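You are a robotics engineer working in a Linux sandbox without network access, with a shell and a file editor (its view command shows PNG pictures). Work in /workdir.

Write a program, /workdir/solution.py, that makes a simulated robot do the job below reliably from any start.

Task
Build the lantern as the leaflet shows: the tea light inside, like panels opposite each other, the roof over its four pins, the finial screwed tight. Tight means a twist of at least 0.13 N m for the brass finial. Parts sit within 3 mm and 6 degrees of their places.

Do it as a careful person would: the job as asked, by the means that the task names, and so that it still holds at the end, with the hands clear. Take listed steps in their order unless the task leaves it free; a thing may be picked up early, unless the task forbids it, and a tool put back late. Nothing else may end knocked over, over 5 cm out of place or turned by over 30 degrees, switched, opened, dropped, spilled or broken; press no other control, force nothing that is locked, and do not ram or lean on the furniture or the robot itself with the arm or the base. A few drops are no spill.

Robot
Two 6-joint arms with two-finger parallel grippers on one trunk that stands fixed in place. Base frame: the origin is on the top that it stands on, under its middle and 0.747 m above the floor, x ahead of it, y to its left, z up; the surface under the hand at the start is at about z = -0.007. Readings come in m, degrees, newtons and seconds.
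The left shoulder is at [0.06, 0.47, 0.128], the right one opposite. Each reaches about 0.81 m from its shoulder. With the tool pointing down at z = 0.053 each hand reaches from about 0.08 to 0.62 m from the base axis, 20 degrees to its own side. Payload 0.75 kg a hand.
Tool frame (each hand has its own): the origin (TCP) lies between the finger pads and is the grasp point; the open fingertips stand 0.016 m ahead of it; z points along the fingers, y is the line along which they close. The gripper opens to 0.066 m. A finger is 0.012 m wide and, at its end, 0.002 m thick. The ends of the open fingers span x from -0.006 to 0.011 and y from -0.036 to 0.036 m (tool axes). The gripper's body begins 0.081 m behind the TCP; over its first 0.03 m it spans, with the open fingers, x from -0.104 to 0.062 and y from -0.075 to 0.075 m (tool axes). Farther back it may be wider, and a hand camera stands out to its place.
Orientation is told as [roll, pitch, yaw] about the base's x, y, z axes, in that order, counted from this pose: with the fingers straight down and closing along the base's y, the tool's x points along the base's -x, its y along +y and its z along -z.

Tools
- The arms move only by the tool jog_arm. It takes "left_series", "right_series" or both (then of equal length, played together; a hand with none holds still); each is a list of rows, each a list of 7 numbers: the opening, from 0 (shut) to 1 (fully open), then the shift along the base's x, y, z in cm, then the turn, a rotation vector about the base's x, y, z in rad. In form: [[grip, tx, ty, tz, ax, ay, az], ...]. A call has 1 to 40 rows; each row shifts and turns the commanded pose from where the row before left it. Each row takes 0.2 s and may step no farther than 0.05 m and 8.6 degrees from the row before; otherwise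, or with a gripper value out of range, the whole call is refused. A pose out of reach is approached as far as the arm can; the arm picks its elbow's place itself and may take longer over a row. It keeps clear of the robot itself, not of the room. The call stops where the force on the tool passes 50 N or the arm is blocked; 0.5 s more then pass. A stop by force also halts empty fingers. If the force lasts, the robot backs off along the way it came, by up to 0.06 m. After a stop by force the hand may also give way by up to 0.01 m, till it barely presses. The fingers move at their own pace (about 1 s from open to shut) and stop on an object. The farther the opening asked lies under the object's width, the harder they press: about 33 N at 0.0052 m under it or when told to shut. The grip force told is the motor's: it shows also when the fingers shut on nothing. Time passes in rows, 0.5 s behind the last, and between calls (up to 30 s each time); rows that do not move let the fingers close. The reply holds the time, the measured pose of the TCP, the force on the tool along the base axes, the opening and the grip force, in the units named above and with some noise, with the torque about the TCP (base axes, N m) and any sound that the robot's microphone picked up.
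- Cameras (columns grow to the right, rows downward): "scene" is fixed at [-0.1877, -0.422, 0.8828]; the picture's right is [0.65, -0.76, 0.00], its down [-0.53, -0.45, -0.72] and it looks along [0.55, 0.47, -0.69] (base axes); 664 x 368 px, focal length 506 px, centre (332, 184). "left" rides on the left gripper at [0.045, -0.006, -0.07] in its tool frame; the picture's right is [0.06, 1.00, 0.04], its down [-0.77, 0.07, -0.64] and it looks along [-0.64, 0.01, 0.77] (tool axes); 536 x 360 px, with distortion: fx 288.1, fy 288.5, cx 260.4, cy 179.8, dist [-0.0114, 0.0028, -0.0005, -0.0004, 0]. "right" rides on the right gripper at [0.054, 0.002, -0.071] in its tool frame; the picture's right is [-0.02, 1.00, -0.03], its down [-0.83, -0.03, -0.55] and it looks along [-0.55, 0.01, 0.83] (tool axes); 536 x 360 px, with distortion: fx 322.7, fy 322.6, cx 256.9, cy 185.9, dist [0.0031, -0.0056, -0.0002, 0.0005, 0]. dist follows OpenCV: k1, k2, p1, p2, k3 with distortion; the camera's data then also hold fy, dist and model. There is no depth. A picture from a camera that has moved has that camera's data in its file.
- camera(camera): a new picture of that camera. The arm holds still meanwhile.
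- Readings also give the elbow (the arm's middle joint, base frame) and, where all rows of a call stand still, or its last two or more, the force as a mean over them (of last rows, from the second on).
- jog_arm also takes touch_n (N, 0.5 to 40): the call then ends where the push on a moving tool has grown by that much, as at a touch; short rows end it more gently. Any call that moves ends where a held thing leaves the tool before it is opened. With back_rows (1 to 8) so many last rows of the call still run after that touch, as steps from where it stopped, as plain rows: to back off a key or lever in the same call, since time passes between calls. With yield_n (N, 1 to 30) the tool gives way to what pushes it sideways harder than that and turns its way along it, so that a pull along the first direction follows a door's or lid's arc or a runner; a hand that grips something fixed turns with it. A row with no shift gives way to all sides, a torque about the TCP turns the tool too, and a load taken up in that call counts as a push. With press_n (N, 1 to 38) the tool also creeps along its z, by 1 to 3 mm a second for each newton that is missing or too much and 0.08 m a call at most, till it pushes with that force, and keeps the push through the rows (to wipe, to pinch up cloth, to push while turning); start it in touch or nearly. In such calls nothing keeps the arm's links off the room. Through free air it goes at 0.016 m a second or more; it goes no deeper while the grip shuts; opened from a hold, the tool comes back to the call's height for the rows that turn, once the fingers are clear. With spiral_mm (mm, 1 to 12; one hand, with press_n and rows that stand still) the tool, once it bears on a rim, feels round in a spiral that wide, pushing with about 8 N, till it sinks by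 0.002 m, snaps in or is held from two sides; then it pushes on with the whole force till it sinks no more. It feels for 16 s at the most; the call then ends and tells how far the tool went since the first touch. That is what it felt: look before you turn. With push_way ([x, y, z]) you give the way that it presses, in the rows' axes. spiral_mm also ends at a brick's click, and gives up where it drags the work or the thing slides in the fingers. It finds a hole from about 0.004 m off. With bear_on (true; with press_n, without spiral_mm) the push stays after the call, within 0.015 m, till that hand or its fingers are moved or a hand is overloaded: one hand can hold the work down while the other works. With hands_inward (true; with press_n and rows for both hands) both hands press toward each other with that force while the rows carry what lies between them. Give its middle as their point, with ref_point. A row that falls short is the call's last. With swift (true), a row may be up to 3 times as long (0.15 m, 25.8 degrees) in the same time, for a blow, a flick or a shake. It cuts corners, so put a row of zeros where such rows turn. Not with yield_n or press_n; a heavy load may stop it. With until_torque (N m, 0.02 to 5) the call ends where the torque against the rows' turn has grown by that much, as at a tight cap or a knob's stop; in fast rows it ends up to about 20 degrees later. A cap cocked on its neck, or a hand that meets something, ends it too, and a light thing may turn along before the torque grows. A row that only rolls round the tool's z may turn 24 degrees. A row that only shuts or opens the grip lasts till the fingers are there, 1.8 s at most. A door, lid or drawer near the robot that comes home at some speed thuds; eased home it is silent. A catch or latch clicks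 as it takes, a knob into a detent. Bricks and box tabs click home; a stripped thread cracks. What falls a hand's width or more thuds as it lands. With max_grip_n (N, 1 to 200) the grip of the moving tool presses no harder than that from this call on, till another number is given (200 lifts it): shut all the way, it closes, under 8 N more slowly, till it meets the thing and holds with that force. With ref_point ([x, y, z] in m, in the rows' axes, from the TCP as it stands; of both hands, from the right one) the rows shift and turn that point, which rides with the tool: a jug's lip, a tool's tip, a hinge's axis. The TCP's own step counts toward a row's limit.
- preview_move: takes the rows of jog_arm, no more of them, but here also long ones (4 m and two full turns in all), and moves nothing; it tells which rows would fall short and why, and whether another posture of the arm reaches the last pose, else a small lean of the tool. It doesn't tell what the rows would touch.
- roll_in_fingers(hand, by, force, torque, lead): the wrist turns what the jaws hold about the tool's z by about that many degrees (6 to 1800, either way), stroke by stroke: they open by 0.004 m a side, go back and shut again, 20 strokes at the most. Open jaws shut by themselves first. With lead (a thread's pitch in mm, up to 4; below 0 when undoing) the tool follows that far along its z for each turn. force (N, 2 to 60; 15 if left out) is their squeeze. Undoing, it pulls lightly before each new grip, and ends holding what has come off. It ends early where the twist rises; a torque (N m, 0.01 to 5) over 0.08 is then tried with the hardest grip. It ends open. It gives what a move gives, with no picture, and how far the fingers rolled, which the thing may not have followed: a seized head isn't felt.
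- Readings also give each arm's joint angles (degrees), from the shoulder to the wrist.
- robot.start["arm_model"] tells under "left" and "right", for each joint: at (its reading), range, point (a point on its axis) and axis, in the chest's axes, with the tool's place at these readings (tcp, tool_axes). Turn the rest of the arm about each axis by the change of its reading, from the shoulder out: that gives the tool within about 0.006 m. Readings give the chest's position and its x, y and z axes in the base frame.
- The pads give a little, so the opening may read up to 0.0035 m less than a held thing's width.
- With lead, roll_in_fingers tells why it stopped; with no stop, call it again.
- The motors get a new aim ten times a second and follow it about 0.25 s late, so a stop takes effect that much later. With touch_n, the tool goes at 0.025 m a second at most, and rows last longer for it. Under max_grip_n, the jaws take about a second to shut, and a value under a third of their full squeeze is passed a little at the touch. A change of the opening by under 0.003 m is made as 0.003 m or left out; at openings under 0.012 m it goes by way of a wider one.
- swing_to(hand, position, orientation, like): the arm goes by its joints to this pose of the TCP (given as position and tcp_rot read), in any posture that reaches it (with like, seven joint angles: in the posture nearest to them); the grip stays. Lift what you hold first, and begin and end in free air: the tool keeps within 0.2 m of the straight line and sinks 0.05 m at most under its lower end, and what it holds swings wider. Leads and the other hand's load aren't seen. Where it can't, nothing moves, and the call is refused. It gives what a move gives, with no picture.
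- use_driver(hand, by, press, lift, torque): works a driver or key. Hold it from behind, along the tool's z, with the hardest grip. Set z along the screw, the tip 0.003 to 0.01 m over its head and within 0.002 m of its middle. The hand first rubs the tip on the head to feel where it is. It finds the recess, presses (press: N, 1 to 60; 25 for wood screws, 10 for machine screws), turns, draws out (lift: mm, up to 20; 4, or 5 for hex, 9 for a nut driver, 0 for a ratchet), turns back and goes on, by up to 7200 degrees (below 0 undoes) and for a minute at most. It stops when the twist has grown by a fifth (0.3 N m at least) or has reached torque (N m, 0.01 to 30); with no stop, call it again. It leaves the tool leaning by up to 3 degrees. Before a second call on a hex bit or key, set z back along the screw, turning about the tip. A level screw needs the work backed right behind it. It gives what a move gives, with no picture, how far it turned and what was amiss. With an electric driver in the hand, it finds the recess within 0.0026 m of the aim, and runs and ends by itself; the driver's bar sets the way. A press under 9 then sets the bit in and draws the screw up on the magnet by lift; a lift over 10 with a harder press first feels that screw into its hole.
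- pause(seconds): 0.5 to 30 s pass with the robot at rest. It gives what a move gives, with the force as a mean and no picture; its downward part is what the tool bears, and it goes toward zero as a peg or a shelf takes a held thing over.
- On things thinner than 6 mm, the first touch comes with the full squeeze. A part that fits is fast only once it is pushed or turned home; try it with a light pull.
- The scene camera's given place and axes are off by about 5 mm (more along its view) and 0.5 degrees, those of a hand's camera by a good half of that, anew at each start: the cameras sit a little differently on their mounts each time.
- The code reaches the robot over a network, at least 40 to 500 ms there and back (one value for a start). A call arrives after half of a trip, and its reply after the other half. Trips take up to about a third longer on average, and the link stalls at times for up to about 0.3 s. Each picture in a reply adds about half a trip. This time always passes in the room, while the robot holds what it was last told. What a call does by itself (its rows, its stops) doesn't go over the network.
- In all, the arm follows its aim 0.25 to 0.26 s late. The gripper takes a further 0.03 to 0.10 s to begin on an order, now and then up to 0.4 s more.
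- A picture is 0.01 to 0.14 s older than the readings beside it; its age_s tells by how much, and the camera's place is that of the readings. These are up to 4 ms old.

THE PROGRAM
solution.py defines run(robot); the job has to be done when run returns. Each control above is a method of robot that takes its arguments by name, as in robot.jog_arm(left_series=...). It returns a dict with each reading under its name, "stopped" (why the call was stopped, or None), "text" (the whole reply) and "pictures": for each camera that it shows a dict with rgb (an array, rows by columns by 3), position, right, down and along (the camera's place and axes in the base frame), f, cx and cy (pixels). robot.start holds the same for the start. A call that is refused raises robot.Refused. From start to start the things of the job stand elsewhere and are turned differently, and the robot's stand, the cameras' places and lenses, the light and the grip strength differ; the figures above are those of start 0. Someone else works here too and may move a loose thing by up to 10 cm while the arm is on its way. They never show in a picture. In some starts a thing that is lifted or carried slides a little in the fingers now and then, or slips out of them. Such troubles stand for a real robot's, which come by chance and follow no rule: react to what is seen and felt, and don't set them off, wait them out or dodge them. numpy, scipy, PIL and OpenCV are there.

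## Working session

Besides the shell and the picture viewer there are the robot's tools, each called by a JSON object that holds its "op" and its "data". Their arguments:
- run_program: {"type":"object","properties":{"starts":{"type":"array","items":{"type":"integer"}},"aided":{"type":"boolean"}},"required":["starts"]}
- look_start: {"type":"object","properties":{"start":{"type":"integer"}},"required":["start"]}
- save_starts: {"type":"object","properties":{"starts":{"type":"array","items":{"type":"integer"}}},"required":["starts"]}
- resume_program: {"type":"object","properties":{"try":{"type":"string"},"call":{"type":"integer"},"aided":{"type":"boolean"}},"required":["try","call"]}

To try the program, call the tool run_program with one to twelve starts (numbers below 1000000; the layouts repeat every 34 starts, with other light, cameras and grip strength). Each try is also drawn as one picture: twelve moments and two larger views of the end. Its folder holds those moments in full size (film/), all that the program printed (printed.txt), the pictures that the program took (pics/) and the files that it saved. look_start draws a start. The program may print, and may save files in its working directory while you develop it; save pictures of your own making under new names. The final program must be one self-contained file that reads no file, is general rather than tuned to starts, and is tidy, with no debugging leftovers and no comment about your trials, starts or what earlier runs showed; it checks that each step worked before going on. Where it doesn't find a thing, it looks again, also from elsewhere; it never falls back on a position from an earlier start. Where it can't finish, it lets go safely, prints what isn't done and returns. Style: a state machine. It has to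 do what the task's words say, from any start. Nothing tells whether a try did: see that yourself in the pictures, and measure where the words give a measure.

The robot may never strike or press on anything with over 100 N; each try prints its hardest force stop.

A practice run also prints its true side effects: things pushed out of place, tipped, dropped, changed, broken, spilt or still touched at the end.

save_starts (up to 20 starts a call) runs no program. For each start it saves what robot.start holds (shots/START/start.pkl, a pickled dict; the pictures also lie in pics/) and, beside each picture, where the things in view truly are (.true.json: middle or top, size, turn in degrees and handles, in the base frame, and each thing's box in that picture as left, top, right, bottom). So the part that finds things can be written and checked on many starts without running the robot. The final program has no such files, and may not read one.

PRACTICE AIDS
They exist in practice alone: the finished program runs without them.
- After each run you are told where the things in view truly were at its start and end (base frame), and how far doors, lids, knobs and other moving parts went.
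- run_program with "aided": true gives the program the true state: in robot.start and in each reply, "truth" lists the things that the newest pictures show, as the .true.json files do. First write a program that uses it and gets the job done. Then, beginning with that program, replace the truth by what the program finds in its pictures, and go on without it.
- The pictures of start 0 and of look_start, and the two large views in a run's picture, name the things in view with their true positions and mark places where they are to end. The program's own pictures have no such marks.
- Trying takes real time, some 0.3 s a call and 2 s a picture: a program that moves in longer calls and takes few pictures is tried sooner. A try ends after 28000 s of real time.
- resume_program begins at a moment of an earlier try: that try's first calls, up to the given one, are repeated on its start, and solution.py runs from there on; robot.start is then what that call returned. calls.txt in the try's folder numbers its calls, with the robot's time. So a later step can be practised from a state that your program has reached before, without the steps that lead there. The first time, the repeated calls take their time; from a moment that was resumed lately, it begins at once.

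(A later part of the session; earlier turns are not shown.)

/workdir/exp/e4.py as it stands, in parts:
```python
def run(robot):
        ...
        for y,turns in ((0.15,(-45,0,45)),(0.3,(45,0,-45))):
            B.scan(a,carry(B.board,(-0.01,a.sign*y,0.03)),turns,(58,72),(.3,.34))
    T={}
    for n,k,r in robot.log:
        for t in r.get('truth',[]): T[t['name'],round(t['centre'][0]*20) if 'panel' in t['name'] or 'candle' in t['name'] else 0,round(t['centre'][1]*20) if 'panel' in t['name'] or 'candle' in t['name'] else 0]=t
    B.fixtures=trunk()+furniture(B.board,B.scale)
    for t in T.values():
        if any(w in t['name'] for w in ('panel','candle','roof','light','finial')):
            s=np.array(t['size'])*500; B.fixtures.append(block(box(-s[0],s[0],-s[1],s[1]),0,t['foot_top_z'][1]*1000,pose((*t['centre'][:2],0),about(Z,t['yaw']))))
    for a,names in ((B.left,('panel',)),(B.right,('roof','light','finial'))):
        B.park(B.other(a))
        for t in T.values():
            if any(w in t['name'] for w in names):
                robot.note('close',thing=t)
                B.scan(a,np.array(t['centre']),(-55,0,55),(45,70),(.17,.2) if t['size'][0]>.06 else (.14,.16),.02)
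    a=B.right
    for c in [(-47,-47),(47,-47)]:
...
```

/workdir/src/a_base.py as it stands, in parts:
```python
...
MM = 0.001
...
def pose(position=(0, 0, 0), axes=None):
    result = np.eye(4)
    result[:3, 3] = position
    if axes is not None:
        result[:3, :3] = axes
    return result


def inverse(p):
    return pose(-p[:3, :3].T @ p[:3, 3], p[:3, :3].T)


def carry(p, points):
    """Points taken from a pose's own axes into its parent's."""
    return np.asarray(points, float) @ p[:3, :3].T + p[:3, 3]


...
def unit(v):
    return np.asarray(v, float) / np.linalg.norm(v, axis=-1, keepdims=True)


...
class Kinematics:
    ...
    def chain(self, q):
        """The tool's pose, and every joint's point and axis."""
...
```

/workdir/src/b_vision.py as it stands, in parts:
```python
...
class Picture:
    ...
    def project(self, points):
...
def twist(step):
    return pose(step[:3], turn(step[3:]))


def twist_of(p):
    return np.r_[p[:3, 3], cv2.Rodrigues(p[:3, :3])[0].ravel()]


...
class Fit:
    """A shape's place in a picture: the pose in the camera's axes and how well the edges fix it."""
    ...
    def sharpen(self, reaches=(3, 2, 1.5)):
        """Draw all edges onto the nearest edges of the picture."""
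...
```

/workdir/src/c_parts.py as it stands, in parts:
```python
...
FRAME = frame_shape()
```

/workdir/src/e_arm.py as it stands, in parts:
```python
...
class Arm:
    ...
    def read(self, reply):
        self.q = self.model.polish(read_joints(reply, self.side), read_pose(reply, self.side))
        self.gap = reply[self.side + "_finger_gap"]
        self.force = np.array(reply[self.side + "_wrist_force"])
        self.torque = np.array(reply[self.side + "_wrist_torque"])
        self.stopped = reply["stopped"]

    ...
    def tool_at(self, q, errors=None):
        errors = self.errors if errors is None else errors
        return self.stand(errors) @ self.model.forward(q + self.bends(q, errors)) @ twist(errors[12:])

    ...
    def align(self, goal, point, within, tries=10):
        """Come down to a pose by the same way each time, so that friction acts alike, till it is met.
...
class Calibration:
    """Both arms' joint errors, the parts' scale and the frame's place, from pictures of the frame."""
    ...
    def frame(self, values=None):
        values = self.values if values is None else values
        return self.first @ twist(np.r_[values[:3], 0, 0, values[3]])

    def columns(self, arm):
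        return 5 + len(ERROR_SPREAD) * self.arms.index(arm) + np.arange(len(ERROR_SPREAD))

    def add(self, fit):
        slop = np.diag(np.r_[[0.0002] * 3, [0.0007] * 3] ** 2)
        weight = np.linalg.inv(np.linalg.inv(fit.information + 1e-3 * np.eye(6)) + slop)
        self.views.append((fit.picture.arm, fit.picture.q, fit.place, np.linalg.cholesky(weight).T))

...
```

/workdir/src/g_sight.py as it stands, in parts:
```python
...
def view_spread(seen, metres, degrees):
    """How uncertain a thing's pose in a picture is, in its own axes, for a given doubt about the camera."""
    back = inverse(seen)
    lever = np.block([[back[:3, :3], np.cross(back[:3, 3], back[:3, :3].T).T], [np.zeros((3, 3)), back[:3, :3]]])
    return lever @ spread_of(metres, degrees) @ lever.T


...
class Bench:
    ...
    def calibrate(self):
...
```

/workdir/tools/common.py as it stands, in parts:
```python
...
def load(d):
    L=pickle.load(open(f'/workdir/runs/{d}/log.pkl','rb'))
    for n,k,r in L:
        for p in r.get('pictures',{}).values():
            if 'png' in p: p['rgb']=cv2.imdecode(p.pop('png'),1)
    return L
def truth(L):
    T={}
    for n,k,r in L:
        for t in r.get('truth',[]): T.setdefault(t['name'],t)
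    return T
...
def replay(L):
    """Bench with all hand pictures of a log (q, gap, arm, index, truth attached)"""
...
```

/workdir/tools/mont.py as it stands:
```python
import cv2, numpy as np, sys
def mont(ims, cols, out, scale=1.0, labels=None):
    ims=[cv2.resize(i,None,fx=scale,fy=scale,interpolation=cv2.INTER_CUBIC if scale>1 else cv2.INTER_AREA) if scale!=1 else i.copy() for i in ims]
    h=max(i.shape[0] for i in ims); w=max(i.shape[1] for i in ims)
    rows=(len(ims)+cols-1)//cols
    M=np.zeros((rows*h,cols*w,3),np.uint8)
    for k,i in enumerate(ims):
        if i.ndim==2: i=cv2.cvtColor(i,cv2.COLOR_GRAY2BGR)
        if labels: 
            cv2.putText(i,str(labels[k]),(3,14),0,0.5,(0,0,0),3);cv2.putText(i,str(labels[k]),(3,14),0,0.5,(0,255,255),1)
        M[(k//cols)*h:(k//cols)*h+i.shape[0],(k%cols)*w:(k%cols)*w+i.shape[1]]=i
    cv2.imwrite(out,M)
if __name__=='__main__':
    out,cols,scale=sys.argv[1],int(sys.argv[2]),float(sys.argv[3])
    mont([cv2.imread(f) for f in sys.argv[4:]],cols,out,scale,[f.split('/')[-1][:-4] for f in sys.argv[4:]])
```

{"op": "run_program", "data": {"starts": [2,5,8,11,13,19,22,25,29,31], "aided": true}}

```text
start 2: the program ran to its end; ended at 270 s after 157 calls; force stops 0; side effects: none; picture: runs/013_start2/film.png
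truly, at the start (base frame, m): battery tea light middle [0.327, -0.169, 0.022], turned 174.0 degrees; fir panel middle [0.404, 0.375, 0.052], turned 85.0 degrees; fir panel middle [0.374, 0.239, 0.052], turned 97.0 degrees; star panel middle [0.258, 0.373, 0.052], turned 92.0 degrees; star panel middle [0.286, 0.236, 0.052], turned 87.0 degrees; lantern roof middle [0.462, -0.25, 0.025], turned -8.0 degrees; brass finial middle [0.155, -0.055, 0.008], turned -179.0 degrees; lantern frame middle [0.32, 0.071, 0.065], turned -88.0 degrees; lantern board middle [0.32, 0.071, 0.005], turned -88.0 degrees; lantern leaflet middle [0.596, 0.105, 0.127], turned -88.0 degrees; beeswax candle middle [0.09, -0.21, 0.004], turned 97.0 degrees; brass candle cup middle [0.271, -0.456, 0.02], turned -169.0 degrees; brass candle cup middle [0.233, -0.452, 0.019], turned -79.0 degrees; beeswax candle middle [0.353, -0.475, 0.012], turned 123.0 degrees
truly, at the end (base frame, m): battery tea light middle [0.327, -0.169, 0.022], turned 174.0 degrees; fir panel middle [0.404, 0.375, 0.052], turned 85.0 degrees; fir panel middle [0.374, 0.239, 0.052], turned 97.0 degrees; star panel middle [0.258, 0.373, 0.052], turned 92.0 degrees; star panel middle [0.286, 0.236, 0.052], turned 87.0 degrees; lantern roof middle [0.462, -0.25, 0.025], turned -8.0 degrees; brass finial middle [0.155, -0.055, 0.008], turned -179.0 degrees; lantern frame middle [0.32, 0.071, 0.065], turned -88.0 degrees; lantern board middle [0.32, 0.071, 0.005], turned -88.0 degrees; brass candle cup middle [0.271, -0.456, 0.02], turned -169.0 degrees; brass candle cup middle [0.233, -0.452, 0.019], turned -79.0 degrees; beeswax candle middle [0.353, -0.475, 0.012], turned 123.0 degrees; brass candle cup middle [0.238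, -0.537, 0.019], turned -89.0 degrees; beeswax candle middle [0.333, -0.513, 0.012], turned -87.0 degrees; brass candle cup middle [0.334, -0.544, 0.02], turned -48.0 degrees; beeswax candle middle [0.36, -0.564, 0.012], turned -79.0 degrees
res 1.41 W 115.9 [317.58  71.     2.16]
[(True, 5, [0.4, -0.6, -5.4]), (True, 6, [0.5, -0.3, -6.2])]

start 5: the program ran to its end; ended at 228 s after 153 calls; force stops 0; side effects: none; picture: runs/013_start5/film.png
truly, at the start (base frame, m): battery tea light middle [0.274, -0.194, 0.021], turned 117.0 degrees; fir panel middle [0.397, 0.284, 0.051], turned 95.0 degrees; fir panel middle [0.409, 0.153, 0.051], turned 95.0 degrees; star panel middle [0.251, 0.259, 0.051], turned 89.0 degrees; star panel middle [0.283, 0.141, 0.051], turned 95.0 degrees; lantern roof middle [0.441, -0.304, 0.024], turned -37.0 degrees; brass finial middle [0.218, 0.077, 0.016], turned 159.0 degrees; lantern frame middle [0.352, -0.024, 0.064], turned -85.0 degrees; lantern board middle [0.352, -0.024, 0.004], turned -85.0 degrees; lantern leaflet middle [0.621, 0.015, 0.127], turned -84.0 degrees; beeswax candle middle [0.446, -0.45, 0.048], turned -67.0 degrees; beeswax candle middle [0.45, -0.511, 0.048], turned -41.0 degrees
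truly, at the end (base frame, m): battery tea light middle [0.274, -0.194, 0.021], turned 117.0 degrees; fir panel middle [0.397, 0.284, 0.051], turned 95.0 degrees; fir panel middle [0.409, 0.153, 0.051], turned 95.0 degrees; star panel middle [0.251, 0.259, 0.051], turned 89.0 degrees; star panel middle [0.283, 0.141, 0.051], turned 95.0 degrees; lantern roof middle [0.441, -0.304, 0.024], turned -37.0 degrees; brass finial middle [0.218, 0.077, 0.016], turned 159.0 degrees; lantern frame middle [0.352, -0.024, 0.064], turned -85.0 degrees; lantern board middle [0.352, -0.024, 0.004], turned -85.0 degrees; beeswax candle middle [0.446, -0.45, 0.048], turned -67.0 degrees; brass candle cup middle [0.351, -0.549, 0.019], turned -52.0 degrees; brass candle cup middle [0.275, -0.578, 0.019], turned -63.0 degrees; beeswax candle middle [0.45, -0.511, 0.048], turned -41.0 degrees; beeswax candle middle [0.459, -0.57, 0.048], turned -122.0 degrees; lantern leaflet middle [0.621, 0.015, 0.127], turned -84.0 degrees; brass candle cup middle [0.296, -0.65, 0.019], turned -44.0 degrees
res 1.34 W 115.2 [354.38 -23.3    1.41]
[(True, 4, [-0.2, 0.3, -6.2]), (True, 4, [0.5, 0.1, -5.8])]

start 8: the program ran to its end; ended at 289 s after 160 calls; force stops 0; side effects: none; picture: runs/013_start8/film.png
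truly, at the start (base frame, m): battery tea light middle [0.246, -0.062, 0.017], turned -10.0 degrees; fir panel middle [0.347, 0.327, 0.045], turned 95.0 degrees; fir panel middle [0.348, 0.213, 0.045], turned 97.0 degrees; star panel middle [0.233, 0.312, 0.045], turned 91.0 degrees; star panel middle [0.228, 0.199, 0.045], turned 97.0 degrees; lantern roof middle [0.31, -0.218, 0.019], turned 109.0 degrees; brass finial middle [0.139, -0.099, 0.004], turned -14.0 degrees; lantern frame middle [0.297, 0.044, 0.058], turned -83.0 degrees; lantern board middle [0.297, 0.044, 0.001], turned -83.0 degrees; lantern leaflet middle [0.566, 0.02, 0.124], turned -87.0 degrees; beeswax candle middle [0.414, -0.411, 0.043], turned -76.0 degrees
truly, at the end (base frame, m): battery tea light middle [0.246, -0.062, 0.017], turned -10.0 degrees; fir panel middle [0.347, 0.327, 0.045], turned 95.0 degrees; fir panel middle [0.348, 0.213, 0.045], turned 97.0 degrees; star panel middle [0.233, 0.312, 0.045], turned 91.0 degrees; star panel middle [0.228, 0.199, 0.045], turned 97.0 degrees; lantern roof middle [0.31, -0.218, 0.019], turned 109.0 degrees; brass finial middle [0.139, -0.099, 0.004], turned -14.0 degrees; lantern frame middle [0.297, 0.044, 0.058], turned -83.0 degrees; lantern board middle [0.297, 0.044, 0.001], turned -83.0 degrees; beeswax candle middle [0.414, -0.411, 0.043], turned -76.0 degrees; brass candle cup middle [0.337, -0.478, 0.014], turned -81.0 degrees; beeswax candle middle [0.423, -0.463, 0.043], turned -69.0 degrees; brass candle cup middle [0.301, -0.531, 0.014], turned -101.0 degrees; beeswax candle middle [0.433, -0.514, 0.043], turned -71.0 degrees; beeswax candle middle [0.441, -0.566, 0.043], turned -78.0 degrees; brass candle cup middle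 [0.282, -0.619, 0.014], turned -114.0 degrees
res 1.38 W 109.5 [297.2   48.23  -1.1 ]
[(True, 4, [-0.3, 0.1, -6.3]), (True, 6, [-0.4, -0.2, -6.1])]

start 11: the program ran to its end; ended at 262 s after 152 calls; force stops 0; side effects: none; picture: runs/013_start11/film.png
truly, at the start (base frame, m): battery tea light middle [0.362, -0.125, 0.019], turned -4.0 degrees; fir panel middle [0.397, 0.361, 0.048], turned 86.0 degrees; fir panel middle [0.397, 0.247, 0.048], turned 100.0 degrees; star panel middle [0.313, 0.366, 0.048], turned 93.0 degrees; star panel middle [0.279, 0.243, 0.048], turned 102.0 degrees; lantern roof middle [0.481, -0.204, 0.022], turned 44.0 degrees; brass finial middle [0.193, -0.062, 0.006], turned 47.0 degrees; lantern frame middle [0.357, 0.081, 0.06], turned -89.0 degrees; lantern board middle [0.357, 0.081, 0.003], turned -89.0 degrees; lantern leaflet middle [0.616, 0.12, 0.126], turned -86.0 degrees; beeswax candle middle [0.339, -0.397, 0.011], turned -78.0 degrees; brass candle cup middle [0.26, -0.443, 0.019], turned -89.0 degrees
truly, at the end (base frame, m): battery tea light middle [0.362, -0.125, 0.019], turned -4.0 degrees; fir panel middle [0.397, 0.361, 0.048], turned 86.0 degrees; fir panel middle [0.397, 0.247, 0.048], turned 100.0 degrees; star panel middle [0.313, 0.366, 0.048], turned 93.0 degrees; star panel middle [0.279, 0.243, 0.048], turned 102.0 degrees; lantern roof middle [0.481, -0.204, 0.022], turned 44.0 degrees; lantern frame middle [0.357, 0.081, 0.06], turned -89.0 degrees; lantern board middle [0.357, 0.081, 0.003], turned -89.0 degrees; brass candle cup middle [0.26, -0.443, 0.019], turned -89.0 degrees; brass candle cup middle [0.304, -0.46, 0.019], turned -70.0 degrees; beeswax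 candle middle [0.339, -0.397, 0.011], turned -78.0 degrees; brass candle cup middle [0.257, -0.535, 0.019], turned -86.0 degrees; brass candle cup middle [0.331, -0.531, 0.021], turned -86.0 degrees; beeswax candle middle [0.378, -0.452, 0.011], turned -78.0 degrees; beeswax candle middle [0.396, -0.516, 0.011], turned -78.0 degrees; beeswax candle middle [0.398, -0.556, 0.019], turned -81.0 degrees
res 2.10 W 109.6 [350.43  87.52   0.97]
[(True, 7, [-0.7, -0.2, -6.9]), (True, 2, [0.0, -0.8, -7.2])]

start 13: the program ran to its end; ended at 253 s after 150 calls; force stops 0; side effects: none; picture: runs/013_start13/film.png
truly, at the start (base frame, m): battery tea light middle [0.289, -0.131, 0.017], turned -125.0 degrees; fir panel middle [0.301, 0.353, 0.046], turned 88.0 degrees; fir panel middle [0.275, 0.225, 0.046], turned 76.0 degrees; star panel middle [0.405, 0.366, 0.046], turned 89.0 degrees; star panel middle [0.434, 0.224, 0.046], turned 83.0 degrees; lantern roof middle [0.421, -0.196, 0.02], turned 135.0 degrees; brass finial middle [0.181, -0.025, 0.004], turned 142.0 degrees; lantern frame middle [0.344, 0.063, 0.059], turned -92.0 degrees; lantern board middle [0.344, 0.063, 0.001], turned -92.0 degrees; lantern leaflet middle [0.608, 0.055, 0.124], turned -92.0 degrees; beeswax candle middle [0.385, -0.392, 0.043], turned -90.0 degrees
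truly, at the end (base frame, m): battery tea light middle [0.289, -0.131, 0.017], turned -125.0 degrees; fir panel middle [0.301, 0.353, 0.046], turned 88.0 degrees; fir panel middle [0.275, 0.225, 0.046], turned 76.0 degrees; star panel middle [0.405, 0.366, 0.046], turned 89.0 degrees; star panel middle [0.434, 0.224, 0.046], turned 83.0 degrees; lantern roof middle [0.421, -0.196, 0.02], turned 135.0 degrees; brass finial middle [0.181, -0.025, 0.004], turned 142.0 degrees; lantern frame middle [0.344, 0.063, 0.059], turned -92.0 degrees; lantern board middle [0.344, 0.063, 0.001], turned -92.0 degrees; beeswax candle middle [0.385, -0.392, 0.043], turned -90.0 degrees; brass candle cup middle [0.313, -0.433, 0.015], turned -91.0 degrees; beeswax candle middle [0.383, -0.519, 0.043], turned -115.0 degrees; brass candle cup middle [0.315, -0.524, 0.015], turned -61.0 degrees; beeswax candle middle [0.356, -0.586, 0.043], turned -124.0 degrees; beeswax candle middle [0.454, -0.488, 0.043], turned -83.0 degrees; lantern leaflet middle [0.608, 0.055, 0.124], turned -92.0 degrees
res 1.55 W 110.4 [348.04  58.71  -2.06]
[(True, 3, [0.2, 0.2, -6.2]), (True, 2, [0.1, 0.4, -6.4])]

start 19: the program ran to its end; ended at 274 s after 159 calls; force stops 0; side effects: none; picture: runs/013_start19/film.png
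truly, at the start (base frame, m): battery tea light middle [0.264, -0.146, 0.023], turned -19.0 degrees; fir panel middle [0.385, 0.249, 0.053], turned 106.0 degrees; fir panel middle [0.389, 0.144, 0.053], turned 85.0 degrees; star panel middle [0.298, 0.27, 0.053], turned 97.0 degrees; star panel middle [0.297, 0.132, 0.053], turned 88.0 degrees; lantern roof middle [0.34, -0.322, 0.026], turned -93.0 degrees; brass finial middle [0.264, -0.197, 0.018], turned 18.0 degrees; lantern frame middle [0.335, -0.031, 0.066], turned -90.0 degrees; lantern board middle [0.335, -0.031, 0.007], turned -90.0 degrees; lantern leaflet middle [0.596, -0.037, 0.129], turned -91.0 degrees
truly, at the end (base frame, m): battery tea light middle [0.264, -0.146, 0.023], turned -19.0 degrees; fir panel middle [0.385, 0.249, 0.053], turned 106.0 degrees; fir panel middle [0.389, 0.144, 0.053], turned 85.0 degrees; star panel middle [0.298, 0.27, 0.053], turned 97.0 degrees; star panel middle [0.297, 0.132, 0.053], turned 88.0 degrees; lantern roof middle [0.34, -0.322, 0.026], turned -93.0 degrees; brass finial middle [0.264, -0.197, 0.018], turned 18.0 degrees; lantern frame middle [0.335, -0.031, 0.066], turned -90.0 degrees; lantern board middle [0.335, -0.031, 0.007], turned -90.0 degrees; beeswax candle middle [0.315, -0.499, 0.014], turned -109.0 degrees; beeswax candle middle [0.332, -0.574, 0.014], turned -67.0 degrees; lantern leaflet middle [0.596, -0.037, 0.129], turned -91.0 degrees; beeswax candle middle [0.358, -0.62, 0.022], turned -56.0 degrees
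res 1.23 W 113.2 [333.91 -29.43   5.1 ]
[(False, 11, [0.2, 1.0, -7.2]), (True, 3, [-0.1, 0.1, -5.3])]

start 22: the program ran to its end; ended at 263 s after 167 calls; force stops 0; side effects: none; picture: runs/013_start22/film.png
truly, at the start (base frame, m): battery tea light middle [0.284, -0.144, 0.022], turned 0.0 degrees; fir panel middle [0.457, 0.268, 0.053], turned 89.0 degrees; fir panel middle [0.413, 0.145, 0.053], turned 75.0 degrees; star panel middle [0.333, 0.276, 0.053], turned 85.0 degrees; star panel middle [0.31, 0.142, 0.053], turned 87.0 degrees; lantern roof middle [0.413, -0.25, 0.025], turned 5.0 degrees; brass finial middle [0.157, -0.157, 0.006], turned 86.0 degrees; lantern frame middle [0.356, -0.033, 0.066], turned -93.0 degrees; lantern board middle [0.356, -0.033, 0.005], turned -93.0 degrees; lantern leaflet middle [0.625, -0.054, 0.128], turned -94.0 degrees
truly, at the end (base frame, m): battery tea light middle [0.284, -0.144, 0.022], turned 0.0 degrees; fir panel middle [0.457, 0.268, 0.053], turned 89.0 degrees; fir panel middle [0.413, 0.145, 0.053], turned 75.0 degrees; star panel middle [0.333, 0.276, 0.053], turned 85.0 degrees; star panel middle [0.31, 0.142, 0.053], turned 87.0 degrees; lantern roof middle [0.413, -0.25, 0.025], turned 5.0 degrees; brass finial middle [0.157, -0.157, 0.006], turned 86.0 degrees; lantern frame middle [0.356, -0.033, 0.066], turned -93.0 degrees; lantern board middle [0.356, -0.033, 0.005], turned -93.0 degrees; beeswax candle middle [0.36, -0.559, 0.047], turned -69.0 degrees; brass candle cup middle [0.259, -0.567, 0.021], turned -106.0 degrees; beeswax candle middle [0.423, -0.556, 0.047], turned -48.0 degrees; beeswax candle middle [0.39, -0.613, 0.047], turned -94.0 degrees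; brass candle cup middle [0.188, -0.6, 0.021], turned -126.0 degrees; brass candle cup middle [0.316, -0.631, 0.021], turned -133.0 degrees; lantern leaflet middle [0.625, -0.054, 0.128], turned -94.0 degrees
res 1.49 W 116.2 [366.06 -36.72   2.73]
[(False, 11, [-0.5, 0.3, -5.7]), (False, 11, [-0.8, 0.9, -6.8])]

start 25: the program ran to its end; ended at 264 s after 167 calls; force stops 0; side effects: none; picture: runs/013_start25/film.png
truly, at the start (base frame, m): battery tea light middle [0.327, -0.158, 0.018], turned -176.0 degrees; fir panel middle [0.441, 0.267, 0.048], turned 100.0 degrees; fir panel middle [0.409, 0.149, 0.048], turned 96.0 degrees; star panel middle [0.291, 0.264, 0.048], turned 95.0 degrees; star panel middle [0.302, 0.132, 0.048], turned 95.0 degrees; lantern roof middle [0.478, -0.316, 0.021], turned -171.0 degrees; brass finial middle [0.323, -0.384, 0.013], turned -14.0 degrees; lantern frame middle [0.371, -0.035, 0.061], turned -85.0 degrees; lantern board middle [0.371, -0.035, 0.001], turned -85.0 degrees; brass candle cup middle [0.412, -0.493, 0.015], turned 162.0 degrees; lantern leaflet middle [0.637, -0.014, 0.123], turned -86.0 degrees; brass candle cup middle [0.423, -0.554, 0.016], turned -87.0 degrees; beeswax candle middle [0.392, -0.579, 0.009], turned -97.0 degrees; beeswax candle middle [0.189, -0.558, 0.0], turned 94.0 degrees
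truly, at the end (base frame, m): battery tea light middle [0.327, -0.158, 0.018], turned -176.0 degrees; fir panel middle [0.441, 0.267, 0.048], turned 100.0 degrees; fir panel middle [0.409, 0.149, 0.048], turned 96.0 degrees; star panel middle [0.291, 0.264, 0.048], turned 95.0 degrees; star panel middle [0.302, 0.132, 0.048], turned 95.0 degrees; lantern roof middle [0.478, -0.316, 0.021], turned -171.0 degrees; brass finial middle [0.323, -0.384, 0.013], turned -14.0 degrees; lantern frame middle [0.371, -0.035, 0.061], turned -85.0 degrees; lantern board middle [0.371, -0.035, 0.001], turned -85.0 degrees; brass candle cup middle [0.412, -0.493, 0.015], turned 162.0 degrees; beeswax candle middle [0.189, -0.558, 0.0], turned 94.0 degrees; lantern leaflet middle [0.637, -0.014, 0.123], turned -86.0 degrees; brass candle cup middle [0.423, -0.554, 0.016], turned -87.0 degrees; beeswax candle middle [0.392, -0.579, 0.009], turned -97.0 degrees; brass candle cup middle [0.333, -0.643, 0.014], turned -90.0 degrees; beeswax candle middle [0.434, -0.608, 0.008], turned -95.0 degrees
res 1.20 W 116.6 [373.69 -33.02  -3.13]
[(True, 11, [0.1, 0.3, -7.6]), (True, 11, [-0.1, -0.4, -6.6])]

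start 29: the program ran to its end; ended at 259 s after 154 calls; force stops 0; side effects: none; picture: runs/013_start29/film.png
truly, at the start (base frame, m): battery tea light middle [0.186, -0.207, 0.019], turned -79.0 degrees; fir panel middle [0.35, 0.267, 0.048], turned 91.0 degrees; fir panel middle [0.343, 0.131, 0.048], turned 92.0 degrees; star panel middle [0.227, 0.264, 0.048], turned 90.0 degrees; star panel middle [0.219, 0.127, 0.048], turned 92.0 degrees; lantern roof middle [0.32, -0.349, 0.022], turned -117.0 degrees; brass finial middle [0.169, -0.052, 0.014], turned -14.0 degrees; lantern frame middle [0.276, -0.038, 0.061], turned -88.0 degrees; lantern board middle [0.276, -0.038, 0.002], turned -88.0 degrees; lantern leaflet middle [0.53, -0.02, 0.125], turned -88.0 degrees; beeswax candle middle [0.377, -0.506, 0.043], turned -99.0 degrees
truly, at the end (base frame, m): battery tea light middle [0.186, -0.207, 0.019], turned -79.0 degrees; fir panel middle [0.35, 0.267, 0.048], turned 91.0 degrees; fir panel middle [0.343, 0.131, 0.048], turned 92.0 degrees; star panel middle [0.227, 0.264, 0.048], turned 90.0 degrees; star panel middle [0.219, 0.127, 0.048], turned 92.0 degrees; lantern roof middle [0.32, -0.349, 0.022], turned -117.0 degrees; brass finial middle [0.169, -0.052, 0.014], turned -14.0 degrees; lantern frame middle [0.276, -0.038, 0.061], turned -88.0 degrees; lantern board middle [0.276, -0.038, 0.002], turned -88.0 degrees; beeswax candle middle [0.377, -0.506, 0.043], turned -99.0 degrees; beeswax candle middle [0.378, -0.558, 0.043], turned -98.0 degrees; brass candle cup middle [0.269, -0.567, 0.018], turned -87.0 degrees; brass candle cup middle [0.2, -0.571, 0.018], turned -87.0 degrees; lantern leaflet middle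 [0.53, -0.02, 0.125], turned -88.0 degrees; beeswax candle middle [0.345, -0.644, 0.043], turned -71.0 degrees; brass candle cup middle [0.274, -0.65, 0.018], turned -87.0 degrees
res 1.52 W 112.7 [282.28 -38.62   1.1 ]
[(True, 4, [0.5, 0.5, -6.9]), (True, 3, [0.4, -0.3, -5.8])]

start 31: the program ran to its end; ended at 257 s after 155 calls; force stops 0; side effects: none; picture: runs/013_start31/film.png
truly, at the start (base frame, m): battery tea light middle [0.294, -0.189, 0.026], turned -83.0 degrees; fir panel middle [0.313, 0.139, 0.056], turned -91.0 degrees; fir panel middle [0.437, 0.136, 0.056], turned 89.0 degrees; star panel middle [0.332, 0.266, 0.056], turned 86.0 degrees; star panel middle [0.42, 0.267, 0.056], turned -89.0 degrees; lantern roof middle [0.389, -0.307, 0.029], turned 19.0 degrees; brass finial middle [0.253, -0.099, 0.021], turned -42.0 degrees; lantern frame middle [0.362, -0.029, 0.068], turned -91.0 degrees; lantern board middle [0.362, -0.029, 0.01], turned -91.0 degrees; lantern leaflet middle [0.615, -0.103, 0.133], turned -91.0 degrees; beeswax candle middle [0.389, -0.465, 0.054], turned -81.0 degrees; brass candle cup middle [0.326, -0.477, 0.025], turned -95.0 degrees
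truly, at the end (base frame, m): battery tea light middle [0.294, -0.189, 0.026], turned -83.0 degrees; fir panel middle [0.313, 0.139, 0.056], turned -91.0 degrees; fir panel middle [0.437, 0.136, 0.056], turned 89.0 degrees; star panel middle [0.332, 0.266, 0.056], turned 86.0 degrees; star panel middle [0.42, 0.267, 0.056], turned -89.0 degrees; lantern roof middle [0.389, -0.307, 0.029], turned 19.0 degrees; brass finial middle [0.253, -0.099, 0.021], turned -42.0 degrees; lantern frame middle [0.362, -0.029, 0.068], turned -91.0 degrees; lantern board middle [0.362, -0.029, 0.01], turned -91.0 degrees; beeswax candle middle [0.389, -0.465, 0.054], turned -81.0 degrees; brass candle cup middle [0.326, -0.477, 0.025], turned -95.0 degrees; brass candle cup middle [0.225, -0.502, 0.025], turned -125.0 degrees; beeswax candle middle [0.434, -0.54, 0.054], turned -81.0 degrees; brass candle cup middle [0.234, -0.609, 0.025], turned -48.0 degrees; lantern leaflet middle [0.615, -0.103, 0.133], turned -91.0 degrees; beeswax candle middle [0.384, -0.634, 0.054], turned -62.0 degrees
res 1.46 W 112.4 [364.44 -26.02   7.92]
[(True, 5, [0.7, 0.8, -6.2]), (True, 3, [-0.0, -0.0, -6.5])]
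```

```bash
cd /workdir && rm -f view/*
cat > /tmp/t.py <<'E'
exec(open('/workdir/tools/common.py').read())
from scipy.optimize import least_squares
for d in [11,13,22,29,8]:
    L=load(f'013_start{d}');B,PS=replay(L);T=truth(L)['lantern frame']
    C=Calibration(B.arms,B.board)
    for P in PS:
        if P.index>B.calib_index: break
        g=inverse(P.place)@B.board;g[:3,3]/=B.scale
        C.add(Fit(P,FRAME,g,view_spread(g,.01,3)).sharpen())
    def res(x,sd):
        v=x[:41]*C.spread;ex=np.zeros((2,len(sd)));ex[:,sd>0]=x[41:].reshape(2,-1)*sd[sd>0];out=[x]
        for arm,q,place,root in C.views:
            e=ex[B.arms.index(arm)];pts=arm.model.chain(q)[1]
            off=e[1:4]+e[4]*unit(pts[2]-pts[1])+e[5]*unit(pts[4]-pts[2])
            s=inverse(pose(off)@arm.tool_at(q,v[C.columns(arm)])@twist(np.r_[0,0,e[6],0,0,0])@arm.mount)@C.frame(v);s[:3,3]/=1+v[4];s[2,3]*=1+e[0]
            out.append(root@twist_of(inverse(place)@s))
        return np.concatenate(out)
    for name,sd in [('none',np.zeros(7)),('base',np.r_[0,[.01]*3,0,0,0]),('link',np.r_[[0]*4,.003,.003,.003]),('all',np.r_[.01,[.01]*3,.003,.003,.003])]:
        r=least_squares(res,np.zeros(41+2*(sd>0).sum()),args=(sd,),max_nfev=5);v=r.x[:41]*C.spread
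        print(d,name,'cost %.0f'%(2*r.cost),'dW %.1f'%(116*(1+v[4])-T['size'][0]*1000),(C.frame(v)[:3,3]-[*T['centre'][:2],T['foot_top_z'][0]]).round(4)*1000,((r.x[41:].reshape(2,-1)*sd[sd>0]).ravel()*1000).round(1))
E
python3 /tmp/t.py; cat > /tmp/t2.py <<'E'
exec(open('/workdir/tools/common.py').read())
ims=[]
for d in [2,5,8,11,13,19,22,25,29,31]:
    L=load(f'013_start{d}');B,PS=replay(L)
    i0=[i for i,(n,k,r) in enumerate(L) if n=='note' and k['tag']=='post'][0]
    for P in PS:
        if P.index<i0: continue
        c=min((carry(inverse(P.place)@B.board,np.array([x,y,112])*MM*B.scale) for x in(-46,46) for y in (-46,46)),key=norm)
        u=P.project(c);w=P.focal[0]*.015/c[2]
        g=np.stack(np.meshgrid(np.linspace(-w,w,300),np.linspace(-w,w,300)),-1)+u
        im=cv2.remap(P.rgb,g[...,0].astype('f4'),g[...,1].astype('f4'),cv2.INTER_CUBIC).clip(0,255)[...,::-1].astype(np.uint8)
        ims.append((w,im))
ims.sort(key=lambda a:-a[0]);print(len(ims));mont([i for w,i in ims[:15]],5,'view/a.jpg')
E
python3 /tmp/t2.py
```

```text
11 none cost 238 dW 0.6 [-6.3  6.9 -1.2] []
11 base cost 213 dW 0.7 [-8.6 10.2 -1.7] [-5.6  1.8  0.5  5.8 -2.2  0.5]
11 link cost 215 dW 0.3 [-8.8  6.5 -1.7] [-1.2 -1.4 -0.2 -1.3 -1.2 -1. ]
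11 all cost 205 dW 1.8 [-8.3  9.4 -2. ] [ 7.1 -6.3  2.   1.2  1.   0.6  1.  10.3  6.5 -2.3  0.2 -0.1 -0.3 -0.7]
13 none cost 123 dW 0.2 [ 3.9 -4.8 -1.8] []
13 base cost 122 dW 0.2 [ 3.6 -3.6 -1.9] [-2.3 -0.1  0.3  2.3 -0.  -0.6]
13 link cost 117 dW -0.1 [ 4.2 -6.2 -1.9] [ 1.1  0.3  2.2 -0.4 -1.1  1. ]
13 all cost 112 dW -0.3 [ 4.1 -5.4 -1.9] [-6.4 -3.   0.4  0.3  2.   1.   2.3 -1.2  3.  -0.3 -0.6 -0.6 -1.2  0.8]
22 none cost 129 dW 0.2 [ 9.8 -3.5 -1. ] []
22 base cost 111 dW 0.3 [ 8.8 -6.1 -1.7] [ 4.4  1.9  0.3 -4.3 -1.7  0.4]
22 link cost 110 dW -0.2 [ 8.  -2.8 -1.6] [-1.5 -1.2 -0.2 -0.5 -1.4  0.6]
22 all cost 108 dW 0.2 [ 8.8 -5.1 -1.7] [ 1.9  4.9  1.7  0.3 -0.8 -0.6  0.3 -0.5 -4.7 -1.6  0.5  0.9 -0.   1.4]
29 none cost 147 dW -0.1 [ 6.4 -0.5 -0.5] []
29 base cost 93 dW 0.2 [ 5.1 -0.8 -1.1] [ 2.2  2.6  0.8 -2.  -2.6  1.1]
29 link cost 94 dW -0.4 [ 4.   0.2 -1.3] [-1.5 -1.7 -0.7 -1.7 -1.8 -0.8]
29 all cost 91 dW 0.2 [ 4.8 -0.4 -1.1] [ 3.3  2.3  2.   0.7 -0.6 -0.8  0.1  0.2 -2.2 -2.1  1.1 -0.1 -0.2  0.1]
8 none cost 98 dW 0.6 [ 0.   4.8 -0.7] []
8 base cost 96 dW 0.6 [ 0.3  4.  -0.3] [ 1.2 -0.3  0.8 -1.2  0.3 -0.5]
8 link cost 94 dW 0.5 [ 0.1  5.5 -0.6] [ 0.2 -1.2 -0.   0.4  0.4  1.1]
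8 all cost 92 dW 0.9 [ 0.4  4.3 -0.4] [ 2.6  1.3  0.3  1.   0.6 -0.7  0.6  3.2 -1.3 -0.3 -0.4  0.5  0.6  0.7]
59
```

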